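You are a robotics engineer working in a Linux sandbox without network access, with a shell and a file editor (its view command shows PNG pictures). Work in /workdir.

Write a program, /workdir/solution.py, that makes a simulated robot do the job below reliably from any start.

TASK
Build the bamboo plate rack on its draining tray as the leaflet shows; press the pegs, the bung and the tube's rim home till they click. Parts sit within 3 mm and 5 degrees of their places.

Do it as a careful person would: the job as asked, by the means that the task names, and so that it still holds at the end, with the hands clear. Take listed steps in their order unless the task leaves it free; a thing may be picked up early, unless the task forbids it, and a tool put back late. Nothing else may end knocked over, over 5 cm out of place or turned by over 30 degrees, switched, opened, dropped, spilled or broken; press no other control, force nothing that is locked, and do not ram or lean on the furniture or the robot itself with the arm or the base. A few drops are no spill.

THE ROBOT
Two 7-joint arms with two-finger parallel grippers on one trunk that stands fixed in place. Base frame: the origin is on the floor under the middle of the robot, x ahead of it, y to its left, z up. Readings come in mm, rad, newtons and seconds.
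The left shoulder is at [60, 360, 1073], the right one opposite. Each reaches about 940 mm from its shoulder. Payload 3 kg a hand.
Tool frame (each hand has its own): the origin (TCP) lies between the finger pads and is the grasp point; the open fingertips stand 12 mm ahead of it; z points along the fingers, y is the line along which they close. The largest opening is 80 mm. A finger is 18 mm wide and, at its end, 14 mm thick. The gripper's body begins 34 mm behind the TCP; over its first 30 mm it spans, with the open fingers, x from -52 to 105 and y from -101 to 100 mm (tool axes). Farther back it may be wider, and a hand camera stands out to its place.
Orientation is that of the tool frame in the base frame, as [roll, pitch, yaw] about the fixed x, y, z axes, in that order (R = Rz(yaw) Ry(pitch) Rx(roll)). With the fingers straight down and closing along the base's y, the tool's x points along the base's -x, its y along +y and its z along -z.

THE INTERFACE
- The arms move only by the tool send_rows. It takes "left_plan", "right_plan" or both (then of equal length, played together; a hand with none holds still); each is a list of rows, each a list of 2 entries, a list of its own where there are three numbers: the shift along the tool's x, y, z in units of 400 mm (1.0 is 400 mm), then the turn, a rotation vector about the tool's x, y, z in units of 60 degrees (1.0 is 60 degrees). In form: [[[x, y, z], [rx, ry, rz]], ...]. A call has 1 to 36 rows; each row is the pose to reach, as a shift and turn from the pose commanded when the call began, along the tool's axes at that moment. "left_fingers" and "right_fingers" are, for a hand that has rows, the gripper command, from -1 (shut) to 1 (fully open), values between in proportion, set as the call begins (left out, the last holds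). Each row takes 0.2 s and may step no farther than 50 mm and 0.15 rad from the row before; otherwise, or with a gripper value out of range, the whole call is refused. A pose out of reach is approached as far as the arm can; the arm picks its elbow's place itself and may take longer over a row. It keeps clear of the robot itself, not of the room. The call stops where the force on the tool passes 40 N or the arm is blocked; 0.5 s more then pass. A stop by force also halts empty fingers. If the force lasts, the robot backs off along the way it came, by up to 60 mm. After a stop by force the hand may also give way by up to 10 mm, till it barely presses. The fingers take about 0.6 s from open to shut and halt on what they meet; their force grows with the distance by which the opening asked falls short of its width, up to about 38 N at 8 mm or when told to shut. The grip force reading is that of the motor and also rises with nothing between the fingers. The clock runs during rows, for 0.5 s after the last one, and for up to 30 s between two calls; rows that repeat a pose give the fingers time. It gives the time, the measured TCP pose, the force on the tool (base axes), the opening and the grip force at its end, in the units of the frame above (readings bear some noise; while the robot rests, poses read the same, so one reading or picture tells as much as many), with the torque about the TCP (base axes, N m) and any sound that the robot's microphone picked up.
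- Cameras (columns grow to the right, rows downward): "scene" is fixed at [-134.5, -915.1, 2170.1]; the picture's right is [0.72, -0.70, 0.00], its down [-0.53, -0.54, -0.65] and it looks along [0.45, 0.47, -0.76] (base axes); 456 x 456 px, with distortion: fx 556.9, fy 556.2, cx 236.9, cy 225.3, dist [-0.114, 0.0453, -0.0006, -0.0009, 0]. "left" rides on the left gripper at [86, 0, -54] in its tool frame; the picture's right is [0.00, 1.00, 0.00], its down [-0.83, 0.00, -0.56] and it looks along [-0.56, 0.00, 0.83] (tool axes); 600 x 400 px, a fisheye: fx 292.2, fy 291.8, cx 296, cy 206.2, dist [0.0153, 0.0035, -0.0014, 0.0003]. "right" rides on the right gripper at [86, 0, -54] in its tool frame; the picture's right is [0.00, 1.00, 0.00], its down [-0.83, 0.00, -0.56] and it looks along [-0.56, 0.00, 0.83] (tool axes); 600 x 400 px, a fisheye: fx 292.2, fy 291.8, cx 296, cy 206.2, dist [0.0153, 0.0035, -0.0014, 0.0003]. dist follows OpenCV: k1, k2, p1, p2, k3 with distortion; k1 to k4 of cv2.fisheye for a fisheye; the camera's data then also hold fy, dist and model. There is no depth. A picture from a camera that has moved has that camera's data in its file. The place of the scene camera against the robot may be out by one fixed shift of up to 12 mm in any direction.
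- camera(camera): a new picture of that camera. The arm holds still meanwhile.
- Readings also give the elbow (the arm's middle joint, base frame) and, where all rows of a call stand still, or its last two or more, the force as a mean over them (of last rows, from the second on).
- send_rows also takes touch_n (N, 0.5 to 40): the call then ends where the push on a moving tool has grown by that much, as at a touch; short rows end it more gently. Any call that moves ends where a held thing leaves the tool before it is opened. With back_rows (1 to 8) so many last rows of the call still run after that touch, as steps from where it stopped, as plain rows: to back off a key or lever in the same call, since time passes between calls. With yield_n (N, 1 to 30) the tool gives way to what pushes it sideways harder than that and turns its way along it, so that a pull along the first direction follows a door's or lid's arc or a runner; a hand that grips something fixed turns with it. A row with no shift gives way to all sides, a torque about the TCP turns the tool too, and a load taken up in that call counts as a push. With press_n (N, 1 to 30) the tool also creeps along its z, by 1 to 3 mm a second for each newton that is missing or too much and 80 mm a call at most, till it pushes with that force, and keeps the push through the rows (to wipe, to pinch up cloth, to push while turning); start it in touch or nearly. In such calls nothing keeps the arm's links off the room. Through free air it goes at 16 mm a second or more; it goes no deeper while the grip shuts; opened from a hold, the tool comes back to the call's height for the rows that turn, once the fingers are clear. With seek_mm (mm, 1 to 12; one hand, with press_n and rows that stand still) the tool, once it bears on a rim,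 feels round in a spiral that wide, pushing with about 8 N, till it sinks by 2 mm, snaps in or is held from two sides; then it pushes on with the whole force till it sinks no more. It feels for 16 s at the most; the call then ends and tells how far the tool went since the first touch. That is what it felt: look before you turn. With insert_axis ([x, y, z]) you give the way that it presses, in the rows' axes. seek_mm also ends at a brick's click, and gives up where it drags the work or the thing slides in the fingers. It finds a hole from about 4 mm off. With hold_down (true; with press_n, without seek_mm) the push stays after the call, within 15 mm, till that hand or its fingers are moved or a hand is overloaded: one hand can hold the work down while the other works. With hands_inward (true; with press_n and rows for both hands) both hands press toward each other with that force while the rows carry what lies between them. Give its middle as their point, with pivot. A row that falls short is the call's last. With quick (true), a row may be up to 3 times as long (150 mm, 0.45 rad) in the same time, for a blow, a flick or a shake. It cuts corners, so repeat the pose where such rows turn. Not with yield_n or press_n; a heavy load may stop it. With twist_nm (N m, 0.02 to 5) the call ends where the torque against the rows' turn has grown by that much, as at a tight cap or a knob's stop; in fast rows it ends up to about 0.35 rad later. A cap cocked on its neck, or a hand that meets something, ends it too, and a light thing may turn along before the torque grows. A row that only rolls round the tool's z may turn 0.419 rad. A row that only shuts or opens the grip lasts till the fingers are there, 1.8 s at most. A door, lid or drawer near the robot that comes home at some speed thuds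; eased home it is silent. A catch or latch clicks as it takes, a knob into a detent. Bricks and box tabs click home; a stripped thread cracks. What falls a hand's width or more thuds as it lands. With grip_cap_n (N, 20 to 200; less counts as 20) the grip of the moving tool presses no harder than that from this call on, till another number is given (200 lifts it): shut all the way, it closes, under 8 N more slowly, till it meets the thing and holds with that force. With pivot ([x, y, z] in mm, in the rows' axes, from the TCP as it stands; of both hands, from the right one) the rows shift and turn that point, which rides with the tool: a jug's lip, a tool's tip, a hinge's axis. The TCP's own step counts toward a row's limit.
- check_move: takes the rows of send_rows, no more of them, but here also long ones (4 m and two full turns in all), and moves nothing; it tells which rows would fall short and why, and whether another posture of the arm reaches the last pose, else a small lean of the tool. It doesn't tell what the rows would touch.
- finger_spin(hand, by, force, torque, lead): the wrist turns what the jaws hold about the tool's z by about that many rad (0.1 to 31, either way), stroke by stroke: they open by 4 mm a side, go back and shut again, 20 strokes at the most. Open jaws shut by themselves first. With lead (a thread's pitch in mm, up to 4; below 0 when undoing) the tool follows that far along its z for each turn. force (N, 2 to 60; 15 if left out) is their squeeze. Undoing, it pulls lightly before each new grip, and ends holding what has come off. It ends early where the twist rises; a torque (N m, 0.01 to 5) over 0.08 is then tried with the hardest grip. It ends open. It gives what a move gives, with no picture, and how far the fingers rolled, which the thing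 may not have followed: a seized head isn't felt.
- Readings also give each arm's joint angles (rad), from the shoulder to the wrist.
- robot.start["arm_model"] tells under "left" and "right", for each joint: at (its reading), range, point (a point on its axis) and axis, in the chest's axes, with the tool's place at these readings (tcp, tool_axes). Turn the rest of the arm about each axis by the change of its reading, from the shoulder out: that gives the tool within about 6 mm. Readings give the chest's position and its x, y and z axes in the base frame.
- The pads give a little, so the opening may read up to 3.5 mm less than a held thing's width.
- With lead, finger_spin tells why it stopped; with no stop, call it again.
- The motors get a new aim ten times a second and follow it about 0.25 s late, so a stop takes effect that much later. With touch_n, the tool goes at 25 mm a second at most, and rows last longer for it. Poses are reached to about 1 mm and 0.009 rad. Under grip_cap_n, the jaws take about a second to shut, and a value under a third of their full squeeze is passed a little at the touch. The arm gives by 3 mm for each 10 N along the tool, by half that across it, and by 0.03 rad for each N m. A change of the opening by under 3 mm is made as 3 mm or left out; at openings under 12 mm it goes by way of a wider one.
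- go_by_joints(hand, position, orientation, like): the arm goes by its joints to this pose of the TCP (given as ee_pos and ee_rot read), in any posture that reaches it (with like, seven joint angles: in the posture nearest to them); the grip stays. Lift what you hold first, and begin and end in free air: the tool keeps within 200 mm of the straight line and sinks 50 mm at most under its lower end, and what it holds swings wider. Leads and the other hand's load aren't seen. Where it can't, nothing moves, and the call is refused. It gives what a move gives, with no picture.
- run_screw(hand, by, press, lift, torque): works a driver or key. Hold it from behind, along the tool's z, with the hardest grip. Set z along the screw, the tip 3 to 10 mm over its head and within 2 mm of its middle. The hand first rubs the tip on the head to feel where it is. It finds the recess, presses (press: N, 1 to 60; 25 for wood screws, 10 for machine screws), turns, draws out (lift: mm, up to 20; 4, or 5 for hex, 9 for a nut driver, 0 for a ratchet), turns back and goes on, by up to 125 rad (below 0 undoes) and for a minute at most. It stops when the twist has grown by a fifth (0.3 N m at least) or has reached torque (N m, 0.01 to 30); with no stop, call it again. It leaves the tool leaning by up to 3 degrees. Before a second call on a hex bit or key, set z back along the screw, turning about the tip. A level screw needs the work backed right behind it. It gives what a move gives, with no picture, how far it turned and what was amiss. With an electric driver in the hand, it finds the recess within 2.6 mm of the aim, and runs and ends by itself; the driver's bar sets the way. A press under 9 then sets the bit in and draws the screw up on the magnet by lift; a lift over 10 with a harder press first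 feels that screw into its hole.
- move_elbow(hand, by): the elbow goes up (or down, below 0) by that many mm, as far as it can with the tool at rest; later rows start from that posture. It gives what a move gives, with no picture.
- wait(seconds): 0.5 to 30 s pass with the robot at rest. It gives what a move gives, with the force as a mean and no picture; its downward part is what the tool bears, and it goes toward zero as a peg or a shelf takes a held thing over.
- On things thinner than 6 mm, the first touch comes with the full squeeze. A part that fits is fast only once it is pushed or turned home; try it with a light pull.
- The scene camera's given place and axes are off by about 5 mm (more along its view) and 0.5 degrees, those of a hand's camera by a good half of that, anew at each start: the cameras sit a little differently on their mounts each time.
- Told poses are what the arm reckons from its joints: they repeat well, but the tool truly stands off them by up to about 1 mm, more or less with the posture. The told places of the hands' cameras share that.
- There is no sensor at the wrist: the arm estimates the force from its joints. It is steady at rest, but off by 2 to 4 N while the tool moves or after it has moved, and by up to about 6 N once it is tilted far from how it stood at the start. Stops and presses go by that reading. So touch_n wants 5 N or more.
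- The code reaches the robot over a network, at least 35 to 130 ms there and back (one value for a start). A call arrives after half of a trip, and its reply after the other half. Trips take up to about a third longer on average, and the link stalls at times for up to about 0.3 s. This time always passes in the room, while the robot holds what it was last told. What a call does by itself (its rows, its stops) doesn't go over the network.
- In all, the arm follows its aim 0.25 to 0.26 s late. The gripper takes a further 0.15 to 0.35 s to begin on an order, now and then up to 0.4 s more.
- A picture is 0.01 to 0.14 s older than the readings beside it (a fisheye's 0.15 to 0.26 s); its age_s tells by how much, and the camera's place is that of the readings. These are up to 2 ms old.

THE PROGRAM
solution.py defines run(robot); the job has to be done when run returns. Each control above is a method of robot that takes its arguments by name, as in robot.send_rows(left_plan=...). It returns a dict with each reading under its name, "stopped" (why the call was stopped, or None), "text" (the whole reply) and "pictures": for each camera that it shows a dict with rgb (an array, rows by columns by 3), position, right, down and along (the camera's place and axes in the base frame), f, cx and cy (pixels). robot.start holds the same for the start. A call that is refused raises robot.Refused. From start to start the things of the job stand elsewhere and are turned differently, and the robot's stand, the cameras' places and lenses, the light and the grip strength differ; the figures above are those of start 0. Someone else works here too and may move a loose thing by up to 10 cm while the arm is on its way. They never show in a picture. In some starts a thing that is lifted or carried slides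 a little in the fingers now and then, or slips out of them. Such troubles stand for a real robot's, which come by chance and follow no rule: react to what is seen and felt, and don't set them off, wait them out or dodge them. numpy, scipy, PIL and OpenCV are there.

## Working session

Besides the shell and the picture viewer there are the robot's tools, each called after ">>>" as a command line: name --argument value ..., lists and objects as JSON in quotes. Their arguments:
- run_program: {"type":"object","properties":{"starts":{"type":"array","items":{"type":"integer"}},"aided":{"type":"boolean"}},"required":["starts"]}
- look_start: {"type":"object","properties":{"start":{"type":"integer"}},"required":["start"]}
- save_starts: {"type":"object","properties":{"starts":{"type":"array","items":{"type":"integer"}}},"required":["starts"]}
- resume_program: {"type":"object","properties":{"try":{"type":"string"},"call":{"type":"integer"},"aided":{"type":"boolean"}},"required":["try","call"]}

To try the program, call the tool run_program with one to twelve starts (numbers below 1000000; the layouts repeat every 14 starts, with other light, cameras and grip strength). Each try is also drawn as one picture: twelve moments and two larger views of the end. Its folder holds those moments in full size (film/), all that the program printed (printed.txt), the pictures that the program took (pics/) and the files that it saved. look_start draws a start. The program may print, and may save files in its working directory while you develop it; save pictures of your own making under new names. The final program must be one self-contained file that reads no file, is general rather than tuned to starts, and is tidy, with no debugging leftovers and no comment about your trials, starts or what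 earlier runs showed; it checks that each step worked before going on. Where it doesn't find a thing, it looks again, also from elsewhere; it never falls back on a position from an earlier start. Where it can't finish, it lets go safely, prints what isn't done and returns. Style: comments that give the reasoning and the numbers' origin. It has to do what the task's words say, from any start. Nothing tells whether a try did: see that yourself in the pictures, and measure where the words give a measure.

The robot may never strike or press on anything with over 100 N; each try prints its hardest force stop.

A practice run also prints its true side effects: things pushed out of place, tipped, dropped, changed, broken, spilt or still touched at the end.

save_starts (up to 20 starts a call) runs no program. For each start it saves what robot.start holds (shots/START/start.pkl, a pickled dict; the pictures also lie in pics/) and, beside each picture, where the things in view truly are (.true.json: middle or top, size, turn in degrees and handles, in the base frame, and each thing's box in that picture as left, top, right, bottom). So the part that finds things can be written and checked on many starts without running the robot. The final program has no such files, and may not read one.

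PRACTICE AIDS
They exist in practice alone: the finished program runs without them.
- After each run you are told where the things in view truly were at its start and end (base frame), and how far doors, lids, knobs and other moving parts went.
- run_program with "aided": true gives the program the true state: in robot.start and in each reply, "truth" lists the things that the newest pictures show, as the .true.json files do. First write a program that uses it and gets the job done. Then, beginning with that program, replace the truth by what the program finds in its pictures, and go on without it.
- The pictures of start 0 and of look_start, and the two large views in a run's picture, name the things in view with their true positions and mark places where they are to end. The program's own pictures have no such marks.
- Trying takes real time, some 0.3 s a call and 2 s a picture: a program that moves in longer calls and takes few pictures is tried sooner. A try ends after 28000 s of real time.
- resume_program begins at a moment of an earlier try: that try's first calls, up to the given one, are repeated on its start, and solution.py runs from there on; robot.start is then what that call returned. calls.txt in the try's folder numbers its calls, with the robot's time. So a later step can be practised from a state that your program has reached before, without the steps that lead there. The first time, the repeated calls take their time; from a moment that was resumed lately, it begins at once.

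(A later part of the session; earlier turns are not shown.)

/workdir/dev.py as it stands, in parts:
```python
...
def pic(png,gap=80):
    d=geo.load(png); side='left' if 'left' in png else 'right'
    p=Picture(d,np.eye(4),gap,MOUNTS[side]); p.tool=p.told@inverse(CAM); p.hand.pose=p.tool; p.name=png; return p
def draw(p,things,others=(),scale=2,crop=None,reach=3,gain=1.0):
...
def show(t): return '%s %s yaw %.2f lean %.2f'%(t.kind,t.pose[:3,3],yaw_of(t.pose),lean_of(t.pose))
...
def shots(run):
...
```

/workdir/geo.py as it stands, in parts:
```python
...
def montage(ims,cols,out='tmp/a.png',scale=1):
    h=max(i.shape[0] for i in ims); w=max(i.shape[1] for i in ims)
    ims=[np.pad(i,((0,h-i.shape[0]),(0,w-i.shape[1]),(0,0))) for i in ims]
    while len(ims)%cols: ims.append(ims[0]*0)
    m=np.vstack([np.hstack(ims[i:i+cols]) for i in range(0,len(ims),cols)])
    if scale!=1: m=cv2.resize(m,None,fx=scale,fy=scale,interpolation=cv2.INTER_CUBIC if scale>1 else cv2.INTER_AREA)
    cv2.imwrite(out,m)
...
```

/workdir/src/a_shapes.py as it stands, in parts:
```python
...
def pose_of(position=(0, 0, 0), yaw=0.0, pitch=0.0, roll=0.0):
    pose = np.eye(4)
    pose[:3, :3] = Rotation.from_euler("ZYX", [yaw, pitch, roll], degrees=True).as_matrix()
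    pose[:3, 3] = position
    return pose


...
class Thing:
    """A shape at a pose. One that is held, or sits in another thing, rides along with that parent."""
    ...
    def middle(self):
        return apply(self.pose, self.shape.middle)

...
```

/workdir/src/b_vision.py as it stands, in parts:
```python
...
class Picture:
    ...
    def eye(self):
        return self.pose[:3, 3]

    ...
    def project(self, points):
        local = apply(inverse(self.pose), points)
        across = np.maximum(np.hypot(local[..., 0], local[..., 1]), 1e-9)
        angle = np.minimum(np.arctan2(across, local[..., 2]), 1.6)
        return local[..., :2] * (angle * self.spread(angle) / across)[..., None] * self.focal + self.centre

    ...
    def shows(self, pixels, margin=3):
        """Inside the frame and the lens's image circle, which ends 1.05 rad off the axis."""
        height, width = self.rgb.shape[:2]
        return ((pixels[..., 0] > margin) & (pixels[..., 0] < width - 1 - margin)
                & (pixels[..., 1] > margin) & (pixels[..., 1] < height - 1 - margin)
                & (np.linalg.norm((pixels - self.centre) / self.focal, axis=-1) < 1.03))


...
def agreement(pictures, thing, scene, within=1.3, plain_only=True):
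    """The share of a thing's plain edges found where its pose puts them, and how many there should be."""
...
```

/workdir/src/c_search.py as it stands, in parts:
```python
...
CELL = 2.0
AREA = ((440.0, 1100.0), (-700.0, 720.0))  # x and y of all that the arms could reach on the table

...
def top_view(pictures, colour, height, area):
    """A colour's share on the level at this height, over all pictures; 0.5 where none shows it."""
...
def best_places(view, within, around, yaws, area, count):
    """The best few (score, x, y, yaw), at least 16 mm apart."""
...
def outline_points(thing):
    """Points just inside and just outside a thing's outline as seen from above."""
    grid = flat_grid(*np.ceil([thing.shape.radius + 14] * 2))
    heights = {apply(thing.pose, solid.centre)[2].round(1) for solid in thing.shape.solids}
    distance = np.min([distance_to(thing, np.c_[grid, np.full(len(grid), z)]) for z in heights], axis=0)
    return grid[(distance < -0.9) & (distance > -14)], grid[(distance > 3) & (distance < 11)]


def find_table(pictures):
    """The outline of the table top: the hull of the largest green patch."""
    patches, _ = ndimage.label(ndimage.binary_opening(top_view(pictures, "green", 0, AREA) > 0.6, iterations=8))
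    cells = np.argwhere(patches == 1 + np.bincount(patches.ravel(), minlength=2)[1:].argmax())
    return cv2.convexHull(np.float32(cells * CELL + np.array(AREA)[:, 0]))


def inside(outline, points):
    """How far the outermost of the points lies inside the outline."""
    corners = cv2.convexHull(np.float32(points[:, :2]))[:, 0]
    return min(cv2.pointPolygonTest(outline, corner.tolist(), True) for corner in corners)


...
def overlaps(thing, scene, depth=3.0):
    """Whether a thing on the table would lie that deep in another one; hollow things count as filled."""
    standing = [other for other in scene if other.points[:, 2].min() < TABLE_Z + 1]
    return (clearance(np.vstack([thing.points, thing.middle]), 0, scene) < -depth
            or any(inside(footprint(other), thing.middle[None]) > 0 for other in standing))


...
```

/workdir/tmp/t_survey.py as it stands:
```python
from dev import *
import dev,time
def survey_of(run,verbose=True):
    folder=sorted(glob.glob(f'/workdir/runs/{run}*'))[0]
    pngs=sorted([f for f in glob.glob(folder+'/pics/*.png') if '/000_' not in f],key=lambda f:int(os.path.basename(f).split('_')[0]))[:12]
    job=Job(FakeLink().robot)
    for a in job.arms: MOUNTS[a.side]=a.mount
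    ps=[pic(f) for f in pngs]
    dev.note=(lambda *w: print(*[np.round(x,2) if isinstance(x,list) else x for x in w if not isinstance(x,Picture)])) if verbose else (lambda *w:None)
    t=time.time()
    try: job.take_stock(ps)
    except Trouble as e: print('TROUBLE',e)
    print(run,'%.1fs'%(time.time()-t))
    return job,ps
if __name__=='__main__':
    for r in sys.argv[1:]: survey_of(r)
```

>>> run_program --starts '[0,2,4,5,6,7]'

```text
start 0: the program ran to its end; ended at 719 s after 324 calls; force stops 0; side effects: none; picture: runs/023_start0/film.png
truly, at the start (base frame, mm): draining tray middle [781.0, -101.0, 751.0], turned -109.0 degrees; rack foot middle [652.0, 159.0, 752.0], turned -179.0 degrees; rack rail middle [743.0, 415.0, 751.0], turned 12.0 degrees; rack foot middle [771.0, 211.0, 752.0], turned 169.0 degrees; rack rail middle [684.0, 320.0, 751.0], turned -165.0 degrees; drain sieve middle [923.0, -425.0, 744.0], turned 175.0 degrees; chopstick tube middle [851.0, -526.0, 792.0], turned 49.0 degrees; rack peg middle [651.0, -349.0, 784.0], turned -82.0 degrees; rack peg middle [694.0, -343.0, 784.0], turned -82.0 degrees; rack peg middle [738.0, -336.0, 784.0], turned -82.0 degrees; rack peg middle [781.0, -330.0, 784.0], turned -82.0 degrees; rack peg middle [825.0, -323.0, 784.0], turned -82.0 degrees; rack peg middle [657.0, -393.0, 784.0], turned -82.0 degrees; rack peg middle [701.0, -386.0, 784.0], turned -82.0 degrees; rack peg middle [744.0, -380.0, 784.0], turned -82.0 degrees; rack peg middle [788.0, -373.0, 784.0], turned -82.0 degrees
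truly, at the end (base frame, mm): draining tray middle [783.0, -99.0, 751.0], turned -109.0 degrees; rack foot middle [827.0, 28.0, 756.0], turned -19.0 degrees; rack rail middle [760.0, -51.0, 765.0], turned -108.0 degrees; rack foot middle [765.0, -154.0, 756.0], turned 161.0 degrees; rack rail middle [832.0, -75.0, 765.0], turned 71.0 degrees; drain sieve middle [777.0, -226.0, 748.0], turned -39.0 degrees; chopstick tube middle [820.0, -393.0, 807.0], turned 18.0 degrees; rack peg middle [783.0, 17.0, 804.0], turned 72.0 degrees; rack peg middle [820.0, -109.0, 804.0], turned 25.0 degrees; rack peg middle [832.0, -75.0, 804.0], turned 26.0 degrees; rack peg middle [843.0, -41.0, 804.0], turned -19.0 degrees; rack peg middle [855.0, -7.0, 804.0], turned 11.0 degrees; rack peg middle [809.0, -143.0, 804.0], turned 175.0 degrees; rack peg middle [772.0, -17.0, 804.0], turned -48.0 degrees; rack peg middle [760.0, -51.0, 804.0], turned -49.0 degrees; rack peg middle [749.0, -85.0, 804.0], turned -49.0 degrees
Not finished: the tube is nowhere to be seen

start 2: the program ran to its end; ended at 615 s after 295 calls; force stops 0; side effects: none; picture: runs/023_start2/film.png
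truly, at the start (base frame, mm): draining tray middle [762.0, -68.0, 751.0], turned -91.0 degrees; rack foot middle [601.0, 42.0, 752.0], turned -105.0 degrees; rack rail middle [754.0, 314.0, 751.0], turned 0.0 degrees; rack foot middle [833.0, 207.0, 752.0], turned 55.0 degrees; rack rail middle [731.0, 464.0, 751.0], turned -19.0 degrees; drain sieve middle [580.0, -150.0, 744.0], turned 30.0 degrees; chopstick tube middle [629.0, -369.0, 792.0], turned -37.0 degrees; rack peg middle [740.0, -285.0, 784.0], turned -91.0 degrees; rack peg middle [784.0, -285.0, 784.0], turned -91.0 degrees; rack peg middle [828.0, -286.0, 784.0], turned -91.0 degrees; rack peg middle [872.0, -287.0, 784.0], turned -91.0 degrees; rack peg middle [916.0, -287.0, 784.0], turned -91.0 degrees; rack peg middle [739.0, -328.0, 784.0], turned -91.0 degrees; rack peg middle [783.0, -329.0, 784.0], turned -91.0 degrees; rack peg middle [827.0, -330.0, 784.0], turned -91.0 degrees; rack peg middle [871.0, -331.0, 784.0], turned -91.0 degrees
truly, at the end (base frame, mm): draining tray middle [763.0, -64.0, 751.0], turned -91.0 degrees; rack foot middle [767.0, 69.0, 756.0], turned 179.0 degrees; rack rail middle [803.0, -27.0, 765.0], turned -91.0 degrees; rack foot middle [763.0, -123.0, 756.0], turned -1.0 degrees; rack rail middle [727.0, -26.0, 765.0], turned -91.0 degrees; drain sieve middle [794.0, -187.0, 748.0], turned 98.0 degrees; chopstick tube middle [794.0, -187.0, 805.0], turned -72.0 degrees; rack peg middle [805.0, 45.0, 804.0], turned -30.0 degrees; rack peg middle [804.0, 9.0, 804.0], turned -46.0 degrees; rack peg middle [803.0, -27.0, 804.0], turned -46.0 degrees; rack peg middle [802.0, -63.0, 804.0], turned -137.0 degrees; rack peg middle [802.0, -99.0, 804.0], turned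 -152.0 degrees; rack peg middle [729.0, 46.0, 804.0], turned -46.0 degrees; rack peg middle [729.0, 11.0, 804.0], turned -31.0 degrees; rack peg middle [728.0, -26.0, 804.0], turned -31.0 degrees; rack peg middle [726.0, -62.0, 804.0], turned -151.0 degrees
DONE

start 4: the program ran to its end; ended at 731 s after 343 calls; force stops 0; side effects: none; picture: runs/023_start4/film.png
truly, at the start (base frame, mm): draining tray middle [763.0, -51.0, 751.0], turned -179.0 degrees; rack foot middle [832.0, 93.0, 752.0], turned -3.0 degrees; rack rail middle [760.0, 245.0, 751.0], turned 0.0 degrees; rack foot middle [609.0, 151.0, 752.0], turned 151.0 degrees; rack rail middle [711.0, 373.0, 751.0], turned 135.0 degrees; drain sieve middle [583.0, -537.0, 744.0], turned -25.0 degrees; chopstick tube middle [892.0, -231.0, 792.0], turned -20.0 degrees; rack peg middle [717.0, -385.0, 784.0], turned -68.0 degrees; rack peg middle [758.0, -368.0, 784.0], turned -68.0 degrees; rack peg middle [799.0, -352.0, 784.0], turned -68.0 degrees; rack peg middle [839.0, -335.0, 784.0], turned -68.0 degrees; rack peg middle [880.0, -318.0, 784.0], turned -68.0 degrees; rack peg middle [734.0, -426.0, 784.0], turned -68.0 degrees; rack peg middle [775.0, -409.0, 784.0], turned -68.0 degrees; rack peg middle [816.0, -392.0, 784.0], turned -68.0 degrees; rack peg middle [856.0, -376.0, 784.0], turned -68.0 degrees
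truly, at the end (base frame, mm): draining tray middle [708.0, -68.0, 751.0], turned -178.0 degrees; rack foot middle [649.0, -70.0, 756.0], turned 92.0 degrees; rack rail middle [744.0, -29.0, 765.0], turned -178.0 degrees; rack foot middle [841.0, -64.0, 756.0], turned 92.0 degrees; rack rail middle [746.0, -105.0, 765.0], turned 2.0 degrees; drain sieve middle [587.0, -105.0, 748.0], turned -42.0 degrees; chopstick tube middle [587.0, -106.0, 805.0], turned 161.0 degrees; rack peg middle [674.0, -107.0, 804.0], turned 92.0 degrees; rack peg middle [780.0, -28.0, 804.0], turned 93.0 degrees; rack peg middle [744.0, -29.0, 804.0], turned 92.0 degrees; rack peg middle [782.0, -104.0, 804.0], turned -163.0 degrees; rack peg middle [672.0, -31.0, 804.0], turned 152.0 degrees; rack peg middle [816.0, -27.0, 804.0], turned 92.0 degrees; rack peg middle [710.0, -106.0, 804.0], turned -163.0 degrees; rack peg middle [746.0, -105.0, 804.0], turned -163.0 degrees; rack peg middle [708.0, -30.0, 804.0], turned -43.0 degrees
DONE

start 5: the program ran to its end; ended at 58 s after 29 calls; force stops 0; side effects: none; picture: runs/023_start5/film.png
truly, at the start (base frame, mm): draining tray middle [701.0, 44.0, 751.0], turned -97.0 degrees; rack foot middle [713.0, 278.0, 752.0], turned 1.0 degrees; rack rail middle [898.0, 141.0, 751.0], turned 104.0 degrees; rack foot middle [829.0, 367.0, 752.0], turned 19.0 degrees; rack rail middle [671.0, 472.0, 751.0], turned 68.0 degrees; drain sieve middle [564.0, -224.0, 744.0], turned 99.0 degrees; chopstick tube middle [744.0, -371.0, 792.0], turned 99.0 degrees; rack peg middle [664.0, -192.0, 784.0], turned -96.0 degrees; rack peg middle [707.0, -196.0, 784.0], turned -96.0 degrees; rack peg middle [751.0,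 -201.0, 784.0], turned -96.0 degrees; rack peg middle [795.0, -205.0, 784.0], turned -96.0 degrees; rack peg middle [839.0, -210.0, 784.0], turned -96.0 degrees; rack peg middle [659.0, -236.0, 784.0], turned -96.0 degrees; rack peg middle [703.0, -240.0, 784.0], turned -96.0 degrees; rack peg middle [747.0, -245.0, 784.0], turned -96.0 degrees; rack peg middle [791.0, -249.0, 784.0], turned -96.0 degrees
truly, at the end (base frame, mm): draining tray middle [701.0, 44.0, 751.0], turned -97.0 degrees; rack foot middle [713.0, 278.0, 752.0], turned 1.0 degrees; rack rail middle [898.0, 141.0, 751.0], turned 104.0 degrees; rack foot middle [829.0, 367.0, 752.0], turned 19.0 degrees; rack rail middle [671.0, 472.0, 751.0], turned 68.0 degrees; drain sieve middle [564.0, -224.0, 744.0], turned 99.0 degrees; chopstick tube middle [744.0, -371.0, 792.0], turned 99.0 degrees; rack peg middle [664.0, -192.0, 784.0], turned -96.0 degrees; rack peg middle [707.0, -196.0, 784.0], turned -96.0 degrees; rack peg middle [751.0, -201.0, 784.0], turned -96.0 degrees; rack peg middle [795.0, -205.0, 784.0], turned -96.0 degrees; rack peg middle [839.0, -210.0, 784.0], turned -96.0 degrees; rack peg middle [659.0, -236.0, 784.0], turned -96.0 degrees; rack peg middle [703.0, -240.0, 784.0], turned -96.0 degrees; rack peg middle [747.0, -245.0, 784.0], turned -96.0 degrees; rack peg middle [791.0, -249.0, 784.0], turned -96.0 degrees
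Not finished: no bung

start 6: the program ran to its end; ended at 59 s after 29 calls; force stops 0; side effects: none; picture: runs/023_start6/film.png
truly, at the start (base frame, mm): draining tray middle [717.0, 95.0, 751.0], turned 15.0 degrees; rack foot middle [692.0, 317.0, 752.0], turned -13.0 degrees; rack rail middle [704.0, 440.0, 751.0], turned -4.0 degrees; rack foot middle [891.0, 282.0, 752.0], turned 21.0 degrees; rack rail middle [790.0, 563.0, 751.0], turned 30.0 degrees; drain sieve middle [742.0, -355.0, 744.0], turned 59.0 degrees; chopstick tube middle [579.0, -156.0, 792.0], turned 121.0 degrees; rack peg middle [681.0, -88.0, 784.0], turned -92.0 degrees; rack peg middle [725.0, -89.0, 784.0], turned -92.0 degrees; rack peg middle [769.0, -90.0, 784.0], turned -92.0 degrees; rack peg middle [813.0, -92.0, 784.0], turned -92.0 degrees; rack peg middle [857.0, -93.0, 784.0], turned -92.0 degrees; rack peg middle [680.0, -132.0, 784.0], turned -92.0 degrees; rack peg middle [724.0, -133.0, 784.0], turned -92.0 degrees; rack peg middle [768.0, -134.0, 784.0], turned -92.0 degrees; rack peg middle [812.0, -136.0, 784.0], turned -92.0 degrees
truly, at the end (base frame, mm): draining tray middle [717.0, 95.0, 751.0], turned 15.0 degrees; rack foot middle [692.0, 317.0, 752.0], turned -13.0 degrees; rack rail middle [704.0, 440.0, 751.0], turned -4.0 degrees; rack foot middle [891.0, 282.0, 752.0], turned 21.0 degrees; rack rail middle [790.0, 563.0, 751.0], turned 30.0 degrees; drain sieve middle [742.0, -355.0, 744.0], turned 59.0 degrees; chopstick tube middle [579.0, -156.0, 792.0], turned 121.0 degrees; rack peg middle [681.0, -88.0, 784.0], turned -92.0 degrees; rack peg middle [725.0, -89.0, 784.0], turned -92.0 degrees; rack peg middle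 [769.0, -90.0, 784.0], turned -92.0 degrees; rack peg middle [813.0, -92.0, 784.0], turned -92.0 degrees; rack peg middle [857.0, -93.0, 784.0], turned -92.0 degrees; rack peg middle [680.0, -132.0, 784.0], turned -92.0 degrees; rack peg middle [724.0, -133.0, 784.0], turned -92.0 degrees; rack peg middle [768.0, -134.0, 784.0], turned -92.0 degrees; rack peg middle [812.0, -136.0, 784.0], turned -92.0 degrees
Not finished: no rail

start 7: the program ran to its end; ended at 197 s after 72 calls; force stops 0; side effects: rack foot0 is still touched; picture: runs/023_start7/film.png
truly, at the start (base frame, mm): draining tray middle [788.0, -101.0, 751.0], turned -80.0 degrees; rack foot middle [735.0, 116.0, 752.0], turned 1.0 degrees; rack rail middle [760.0, 245.0, 751.0], turned 0.0 degrees; rack foot middle [669.0, 165.0, 752.0], turned -177.0 degrees; rack rail middle [781.0, 371.0, 751.0], turned 30.0 degrees; drain sieve middle [631.0, -367.0, 744.0], turned 140.0 degrees; chopstick tube middle [576.0, -459.0, 792.0], turned -38.0 degrees; rack peg middle [735.0, -370.0, 784.0], turned -81.0 degrees; rack peg middle [778.0, -363.0, 784.0], turned -81.0 degrees; rack peg middle [822.0, -356.0, 784.0], turned -81.0 degrees; rack peg middle [865.0, -349.0, 784.0], turned -81.0 degrees; rack peg middle [908.0, -342.0, 784.0], turned -81.0 degrees; rack peg middle [742.0, -413.0, 784.0], turned -81.0 degrees; rack peg middle [785.0, -406.0, 784.0], turned -81.0 degrees; rack peg middle [829.0, -399.0, 784.0], turned -81.0 degrees; rack peg middle [872.0, -392.0, 784.0], turned -81.0 degrees
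truly, at the end (base frame, mm): draining tray middle [791.0, -102.0, 751.0], turned -79.0 degrees; rack foot middle [791.0, 38.0, 771.0], turned -170.0 degrees; rack rail middle [760.0, 245.0, 751.0], turned 0.0 degrees; rack foot middle [669.0, 165.0, 752.0], turned -177.0 degrees; drain sieve middle [631.0, -367.0, 744.0], turned 140.0 degrees; chopstick tube middle [576.0, -459.0, 792.0], turned -38.0 degrees; rack peg middle [735.0, -370.0, 784.0], turned -81.0 degrees; rack peg middle [778.0, -363.0, 784.0], turned -81.0 degrees; rack peg middle [822.0, -356.0, 784.0], turned -81.0 degrees; rack peg middle [865.0, -349.0, 784.0], turned -81.0 degrees; rack peg middle [908.0, -342.0, 784.0], turned -81.0 degrees; rack peg middle [742.0, -413.0, 784.0], turned -81.0 degrees; rack peg middle [785.0, -406.0, 784.0], turned -81.0 degrees; rack peg middle [829.0, -399.0, 784.0], turned -81.0 degrees; rack peg middle [872.0, -392.0, 784.0], turned -81.0 degrees; rack peg middle [916.0, -385.0, 784.0], turned -81.0 degrees
Not finished: the foot does not go in
```

```bash
cd /workdir && echo ---0; ./lg 023_start0 200 | tail -14; echo ---5; ./lg 023_start5 | tail -3; echo ---6; ./lg 023_start6 | tail -3; echo ---7; ./lg 023_start7 180 | tail -42; grep -c . runs/023*/log.txt; grep -H -E "SLIPPED|^find|^pull" runs/023*/log.txt | cut -c6-150
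```

```text
---0
refit tube ([1.69 -1.92 -0. ] [0. 0. 9.7]) 0.92 101.23 pic306
gripped 52.70 ([-0. -0.39 0.7 ] [-0.17 -0.18 0.22])
 #311 t692.1 send r n12 p[793.3 -299.3 876.3] F[0.6 -0.9 0.1] q3=0.04 gap0.0 row 8: the held thing left the tool; the commanded pose is now the measured one
SLIPPED tube [793.36 -299.35 782.6 ]
search tube (0.66)
find tube True [822.92 -400.52 740. ] pic314
plan tube right 0.00 [3.56 -0. 0. ] [0. 0. 92.] True
refit tube ([2.85 4.18 0. ] [-0. 0. 7.61]) 0.46 91.95 pic317
search tube (0.02 0.00)
find tube False [822.92 -400.52 740. ] pic320
search tube ()
find tube False [822.92 -400.52 740. ] pic322
search tube ()
find tube False [822.92 -400.52 740. ] pic324
---5
search foot (0.91 0.98 0.13 0.00 0.00 0.00)
search foot (0.91 0.00 0.00 0.00 0.00 0.00)
search bung (0.00 0.00 0.00 0.00 0.00 0.00)
---6
search tube (0.80 0.13)
search holder (0.96 0.24 0.05 0.09 0.00 0.00)
search rail (0.01 0.00 0.00 0.00)
---7
search sieve (0.96 0.00 0.00 0.00 0.05)
surveyed all pic29
plan bung right 0.00 [-0.01 0. 0. ] [0. 0. 21.5] True
refit bung ([0.38 -0.8 -0. ] [0. -0. 3.52]) 1.00 42.56 pic31
gripped 19.50 ([0.32 0.81 -0.1 ] [0.21 0. 0.04])
refit tray ([1.71 -0.15 0. ] [0. -0. 0.46]) 0.75 160.00 pic37
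sight bung ([-0.01 1.31 -0.11] [-0.02 0.17 0. ]) ([-0.46 -0.32 0. ] [-0. -0. -0.11]) (0.83 27.83) (0.61 165.00) pic37
ready ([0.09 -0.1 -10.18] [-0.23 0.45 0.03])
 #39 t91.5 send r n12 {'touch_n': 7} p[760.8 -231.9 767.8] F[-1.1 -0.5 1.3] q3=-0.32 gap20.4 row 10: TOUCH
lowered bung 3.08 ([-0.15 0.34 3.08] [-0.24 0.17 -0.09])
 #40 t93.8 send r n13 {'touch_n': 15} p[761.4 -232.1 767.9] F[-0.9 -1.4 1.8] q3=-0.32 gap20.4 row 9: TOUCH
pressed bung 15 3.18 0
 #41 t96.9 send r n18 {'touch_n': 24} p[760.8 -232.5 767.8] F[-1.6 -1.5 4.3] q3=-0.31 gap20.4 row 13: TOUCH
pressed bung 24 3.08 0
 #42 t101.2 send r n20 {'touch_n': 34} p[763.5 -232.9 766. ] F[-2.6 -2.3 6. ] q3=-0.31 gap20.6 heard: snap | row 19: TOUCH
pressed bung 34 1.28 1
refit tray ([1.93 2.58 0. ] [0. -0. 0.12]) 1.00 96.00 pic45
placed bung 0.73 ([0.56 0.16 0.39] [-0.21 -0.1 0. ]) (0.98 40.65) pic45
plan foot left 0.07 [1.1 0. 0. ] [15. 0. 22.5] True
refit foot ([-1.93 0.79 -0. ] [-0. -0. -0.08]) 0.94 126.67 pic49
gripped 19.30 ([-0.1 -0.24 -0.2 ] [-0.03 0.11 0.3 ])
refit tray ([-1.39 20.62 0. ] [-0. 0. -0.13]) 1.00 61.82 pic56
sight foot ([3.23 0.26 -0.65] [-0.02 -0.1 -0.02]) ([0.1 -0.06 0. ] [0. 0. 0.01]) (0.95 78.86) (1.00 61.82) pic56
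ready ([0.16 -0.08 -7.86] [-0.04 0.14 0.05])
 #58 t132.8 send l n10 {'touch_n': 7} p[775.2 30.9 770.7] F[-0.5 -1.5 1.6] q3=0.29 gap19.3 row 8: TOUCH
lowered foot 3.86 ([-0.18 0.63 3.96] [-0.14 0.48 0.07])
 #59 t150.0 send l n4 {'seek_mm': 2, 'press_n': 9} p[775.1 32.8 770.1] F[-2.6 -3. 8.2] q3=0.30 gap19.3 the left went: [-0.6, 1.7, -0.2]
sought foot 3.26 ([-0.31 -0.87 3.3 ] [0.33 0.19 -0.85])
refit tray ([0. 2.91 0. ] [-0. 0. -0.03]) 0.93 56.49 pic62
sight foot ([-0.87 -0.11 0.91] [0.04 2.82 -0.16]) ([-0.38 -0.07 0. ] [0. 0. -0.02]) (0.99 79.87) (0.80 56.48) pic62
ready ([-0.78 0.03 -7.53] [0.21 0.21 -0.25])
 #64 t156.1 send l n10 {'touch_n': 7} p[778.7 31. 770. ] F[-0.4 -3. 1.7] q3=0.30 gap19.3 row 10: TOUCH
lowered foot 3.46 ([-0.81 1.12 3.57] [0.08 0.55 -0.26])
 #65 t173.2 send l n4 {'seek_mm': 3, 'press_n': 9} p[778.5 27.7 769.7] F[0.2 -1.2 7.3] q3=0.31 gap19.3 the left went: [-0.6, -3.2, -0.2]
sought foot 3.16 ([0.15 4.6 3.21] [0.36 0.2 -1.05])
refit tray ([-0.04 1.11 0. ] [-0. 0. -0.]) 0.92 63.28 pic68
sight foot ([-1.08 -0.07 1.1 ] [-0.2 3.02 -0.02]) ([-0.51 -0.1 0. ] [0. 0. -0.03]) (0.95 83.02) (0.83 63.27) pic68
ready ([-1.37 -0.26 -10.04] [-0.13 1.22 -0.38])
 #70 t179.0 send l n12 {'touch_n': 7} p[777. 32.6 770.9] F[-1.5 -3. 3.9] q3=0.20 gap19.3 left hand out of reach, approached as far as the arm can: row 8 (row 8: the arm is stretche
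lowered foot 4.82 ([1.12 -1. 5.02] [-0.02 0.93 0.38])
 #71 t196.2 send l n4 {'seek_mm': 4, 'press_n': 9} p[777.9 36.5 769.7] F[-1. -0.4 8.7] q3=0.21 gap19.3 left hand out of reach, approached as far as the arm can: row 4 (row 4: the a
sought foot 3.62 ([-0.45 -4.65 3.79] [0.09 0.82 0.51])
runs/023_start0/log.txt:467
runs/023_start2/log.txt:433
runs/023_start4/log.txt:492
runs/023_start5/log.txt:25
runs/023_start6/log.txt:21
runs/023_start7/log.txt:94
023_start0/log.txt:SLIPPED tube [ 793.36 -299.35  782.6 ]
023_start0/log.txt:find tube True [ 822.92 -400.52  740.  ] pic314
023_start0/log.txt:find tube False [ 822.92 -400.52  740.  ] pic320
023_start0/log.txt:find tube False [ 822.92 -400.52  740.  ] pic322
023_start0/log.txt:find tube False [ 822.92 -400.52  740.  ] pic324
023_start4/log.txt:pull 2.01 left [-57.96 -15.53   0.  ] [-40.   -93.5   19.35]
```

```bash
cd /workdir && cat > tmp/t2.py <<'E'
exec(open('tmp/t_survey.py').read().split("if __name__")[0])
P={p.number:p for p in shots('023_start7')}
ims=[draw(P[n],[t for t in P[n].scene if t.kind!='leaflet'],scale=1,gain=1.3) for n in (37,56)]
P={p.number:p for p in shots('023_start0')}
ims+=[draw(P[n],[t for t in P[n].scene if t.kind!='leaflet'],scale=1,gain=1.3) for n in (314,317)]
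for run,cs in (('023_start5',[('orange',16)]),('023_start6',[('wood',19)])):
    folder=sorted(glob.glob(f'/workdir/runs/{run}*'))[0]
    pngs=sorted([f for f in glob.glob(folder+'/pics/*.png') if '/000_' not in f],key=lambda f:int(os.path.basename(f).split('_')[0]))[:12]
    ps=[pic(f) for f in pngs]
    for c,h in cs:
        v=top_view(ps,c,h,AREA); im=cv2.cvtColor((np.clip(v,0,1)*255).astype(np.uint8)[::-1,::-1][:,55:-55].copy(),cv2.COLOR_GRAY2BGR); ims.append(im)
    ims.append(np.uint8(ps[8 if '5' in run[-1] else 0].rgb[::-1,::-1,::-1]))
montage(ims,2)
E
./py tmp/t2.py
```

```text
(no output)
```

View /workdir/tmp/a.png

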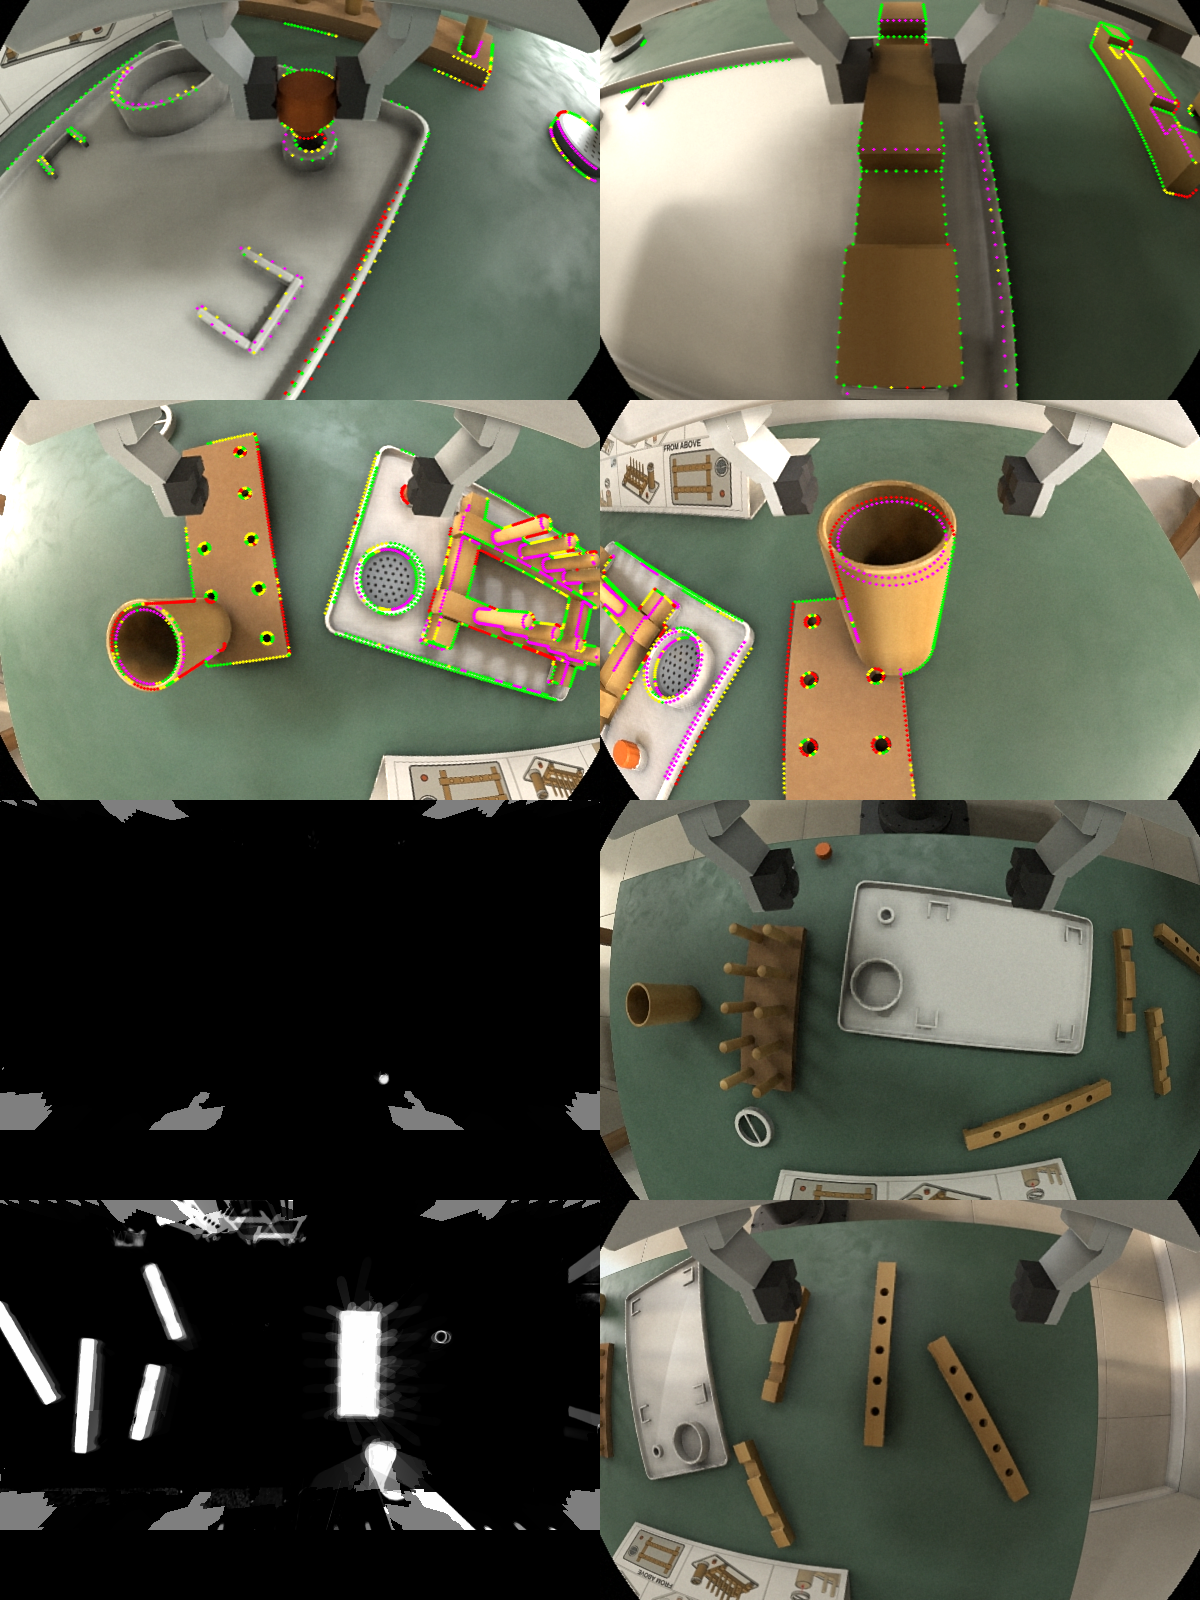

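```bash
cd /workdir && cat > tmp/t2.py <<'E'
exec(open('tmp/t_survey.py').read().split("if __name__")[0])
ims=[]
for run in ('023_start5','023_start6','023_start7','023_start0','023_start2','023_start4'):
    folder=sorted(glob.glob(f'/workdir/runs/{run}*'))[0]
    pngs=sorted([f for f in glob.glob(folder+'/pics/*.png') if '/000_' not in f],key=lambda f:int(os.path.basename(f).split('_')[0]))[:12]
    ps=[pic(f) for f in pngs]
    v=top_view(ps,'green',0,AREA); im=cv2.cvtColor((np.clip(v,0,1)*255).astype(np.uint8),cv2.COLOR_GRAY2BGR)
    h=find_table(ps); cv2.polylines(im,[np.int32((h[:,0]-np.array(AREA)[:,0])/CELL)[:,::-1].copy()],True,(0,0,255),2)
    ims.append(im[::-1,::-1].copy())
montage(ims,3,scale=0.65)
E
./py tmp/t2.py
```

```text
(no output)
```

View /workdir/tmp/a.png

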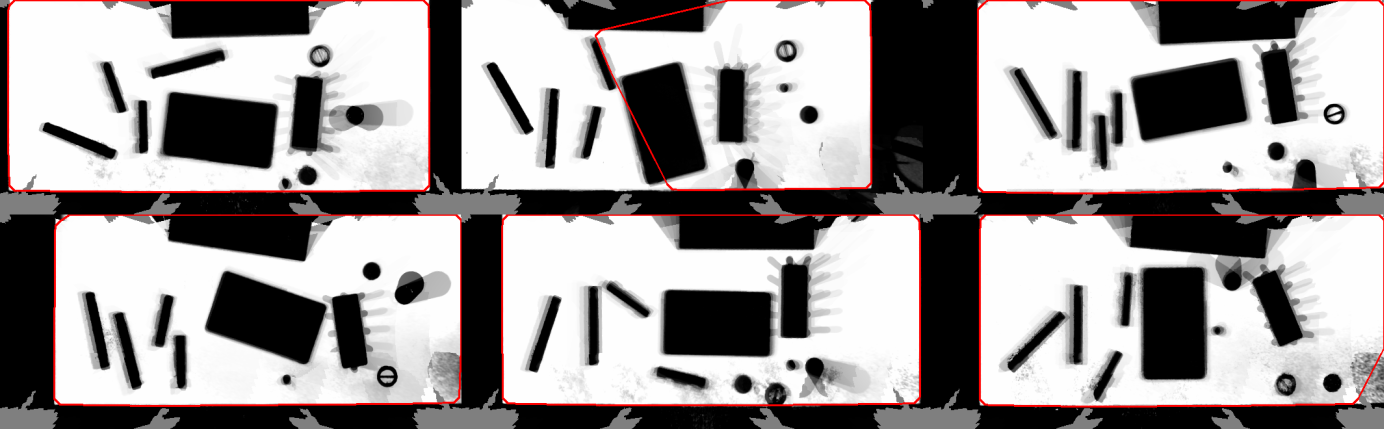

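```bash
cd /workdir && python3 - <<'E'
p='src/c_search.py'; s=open(p).read()
i=s.index('def find_table'); j=s.index('def inside')
s=s[:i]+'''def find_table(pictures):
    """The outline of the table top: the rectangle round all green patches over 60 mm wide."""
    cells = np.argwhere(ndimage.binary_opening(top_view(pictures, "green", 0, AREA) > 0.6, np.ones((30, 30))))
    return cv2.boxPoints(cv2.minAreaRect(np.float32(cells * CELL + np.array(AREA)[:, 0])))


'''+s[j:]
s=s.replace('(-700.0, 720.0))','(-760.0, 760.0))')
open(p,'w').write(s)
E
cat > tmp/t2.py <<'E'
exec(open('tmp/t_survey.py').read().split("if __name__")[0])
job,ps=survey_of('023_start5',False)
print(job.table)
b=job.scene[-1]; b.pose=pose_of((540,-170,740))
v=top_view(ps,'orange',16,AREA); pl=best_places(v,*outline_points(Thing('bung',np.eye(4))),[0],AREA,3); print(pl)
b.pose=pose_of((*pl[0][1:3],740)); print(overlaps(b,job.scene[:-1]),inside(job.table,b.middle[None]))
for p in ps: print(p.name[-14:],np.linalg.norm(p.eye-b.middle).round(),p.shows(p.project(b.middle),10),np.round(agreement([p],b,job.scene,2.5),2))
E
./py tmp/t2.py
```

```text
023_start5 19.8s
[[ 512. -600.]
 [1098. -600.]
 [1098.  702.]
 [ 512.  702.]]
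[(np.float64(0.7979385256767273), np.float64(542.0), np.float64(-156.0), np.float64(0.0)), (np.float64(0.3917829096317291), np.float64(510.0), np.float64(-206.0), np.float64(0.0)), (np.float64(0.3849019408226013), np.float64(506.0), np.float64(206.0), np.float64(0.0))]
True 30.0
s/007_left.png 754.0 False [0. 0.]
s/009_left.png 593.0 True [0.   5.83]
s/012_left.png 456.0 True [0. 0.]
s/014_left.png 382.0 True [0.   4.79]
s/017_left.png 384.0 True [0. 0.]
s/019_left.png 289.0 False [0. 0.]
/025_right.png 525.0 True [0.   2.45]
/027_right.png 433.0 True [ 0.38 17.65]
/030_right.png 417.0 True [ 0.   18.66]
/032_right.png 343.0 True [0.06 6.78]
/035_right.png 260.0 False [0.   7.28]
/037_right.png 239.0 False [0. 0.]
```

```bash
cd /workdir && cat >> tmp/t2.py <<'E'
for t in job.scene:
    if t.kind!='peg': print(show(t), overlaps(b,[t]))
E
sed -i '/^for p in ps/d' tmp/t2.py; ./py tmp/t2.py | tail -9
```

```text
tube [ 745.79 -371.78  740.  ] yaw -11.96 lean 0.00 False
holder [ 750.39 -223.09  740.  ] yaw -5.58 lean 0.00 False
rail [897.59 141.28 740.  ] yaw -75.50 lean 0.00 False
rail [669.76 471.05 740.  ] yaw 67.97 lean 0.00 False
foot [711.91 277.46 740.  ] yaw 1.57 lean 0.00 False
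foot [827.41 366.55 740.  ] yaw 19.40 lean 0.00 False
bung [ 543.66 -155.58  740.  ] yaw -0.02 lean 0.00 True
rim [ 923.25 -263.85  740.  ] yaw 23.86 lean 0.00 False
sieve [ 542. -156.  740.] yaw 0.00 lean 0.00 True
```

```bash
cd /workdir && for r in 023_start0 023_start2 023_start4; do echo == $r; grep -E -B1 "^(sight (foot|rail))|^(lowered|sought) (foot|rail|tube|rim|sieve)" runs/$r/log.txt | grep -E "^(refit|sight|lowered|sought)" | sed 's/  */ /g; s/\[ /[/g; s/ pic.*//' | awk '{ if ($1=="lowered"||$1=="sought") printf "   %s %s %s\n",$1,$2,$3; else if ($1=="refit") printf "%s %s %s | ",$3,$4,$(NF-1); else print $2,$3,$4,$5,$6,$7,$8,"|",$9,$10,$14,$(NF-3),$(NF-1) }'; done; grep -h "^lowered peg" runs/02[23]*/log.txt | awk '{print ($3>9.5)?"rim":"in"}' | sort | uniq -c;  grep -h "^sight peg" runs/02[23]*/log.txt | sed 's/[][()]/ /g' | awk '{printf "%.0f,%.0f:%.1f ", $3,$4,$15}'
```

```text
== 023_start0
([-2.98 -2.61 1.00 | foot ([1.18 -0.41 -0.77] [-0.56 -0.56 -0.01]) | ([0.16 -0.03 0. (0.96 (1.00
   lowered foot -0.03
([0.58 0.34 0.99 | foot ([-0.04 -0.01 -0.71] [0.07 0.09 -0.15]) | ([-0. -0.06 0. (0.96 (0.98
   lowered foot -0.30
([2.14 0.32 0.98 | rail ([-0.76 1.25 -0.39] [-0.02 0.17 0.25]) | ([0.04 -0.14 -0. (0.77 (0.99
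   lowered rail -0.41
([-3.71 -0.98 0.99 | rail ([-1.24 -0.88 -2.59] [-0.02 2.33 -0.47]) | ([-0.1 -0.67 -0. (0.82 (0.99
   lowered rail 0.09
   lowered sieve 1.63
   sought sieve -1.37
== 023_start2
([3.99 -0.41 0.90 | foot ([1.17 -1.22 -1.89] [0.01 -0.47 0.06]) | ([-0.09 -0.03 0. (0.89 (0.88
   lowered foot -1.22
([-0. -0.66 0.95 | foot ([1.05 -1.39 -0.5 ] [-0.21 0.38 | 0.29]) ([0.08 [0. (1.00 (0.94
   lowered foot -0.11
([0.26 -0.18 0.99 | rail ([0.93 -0.41 0.02] [0.19 0.4 0.02]) | ([-0.71 0.69 -0. (0.87 (0.62
   lowered rail 5.52
   sought rail 0.62
([-0.66 0.26 0.99 | rail ([1.97 0.29 -0.64] [0.06 -0.24 0.09]) | ([0.05 -0.09 0. (0.73 (0.99
   lowered rail 0.13
   lowered sieve 2.55
   sought sieve -0.15
   lowered tube -0.25
   lowered rim 1.87
== 023_start4
([-1.99 -1.93 1.00 | foot ([-1.52 1.19 -0.91] [0.01 -0.1 -0.1 | ]) ([0.12 [0. (0.97 (1.00
   lowered foot -0.64
([2.4 1.11 0.99 | foot ([0.88 0.36 -1.08] [0.02 -0.18 -0. | ]) ([0.1 [-0. (0.91 (0.98
   lowered foot -0.40
([0.78 0.8 0.99 | rail ([1.93 0.23 -0.24] [-0.12 -0. 0.16]) | ([-0.06 -0.26 0. (0.64 (0.97
   lowered rail -0.04
([0.36 0.3 0.99 | rail ([2.48 -0.1 -0.55] [-0.02 -0.11 0.15]) | ([-0.23 0.12 0. (0.70 (0.98
   lowered rail -0.13
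   lowered sieve 3.13
   sought sieve -0.37
   lowered tube 0.45
   lowered rim 1.88
     29 in
     17 rim
1,1:0.8 -1,-1:0.8 0,1:1.0 2,-0:0.9 1,-1:0.7 -1,-1:1.0 1,2:0.7 -1,-0:0.7 2,0:0.8 2,-1:0.9 2,-1:0.8 2,-1:0.8 2,1:1.0 0,1:1.0 1,1:0.5 -2,2:0.9 -2,0:1.0 -0,0:1.0 0,1:1.0 -1,1:1.0 -1,-2:0.9 -1,-2:1.0 -1,-1:1.0 -0,-1:0.9 2,-1:1.0 2,0:1.0 2,-1:0.9 -1,1:0.7 -2,1:0.9 1,1:0.9 1,1:1.0 1,0:0.9 -0,-0:1.0 1,-3:0.7 1,-0:0.6 -3,1:0.9 0,-1:1.0 0,1:0.9 0,1:0.8 1,1:0.9 -2,-0:1.0 1,-0:0.0 -2,1:0.8 -1,1:0.6 0,-0:0.7 -1,2:1.0 
```

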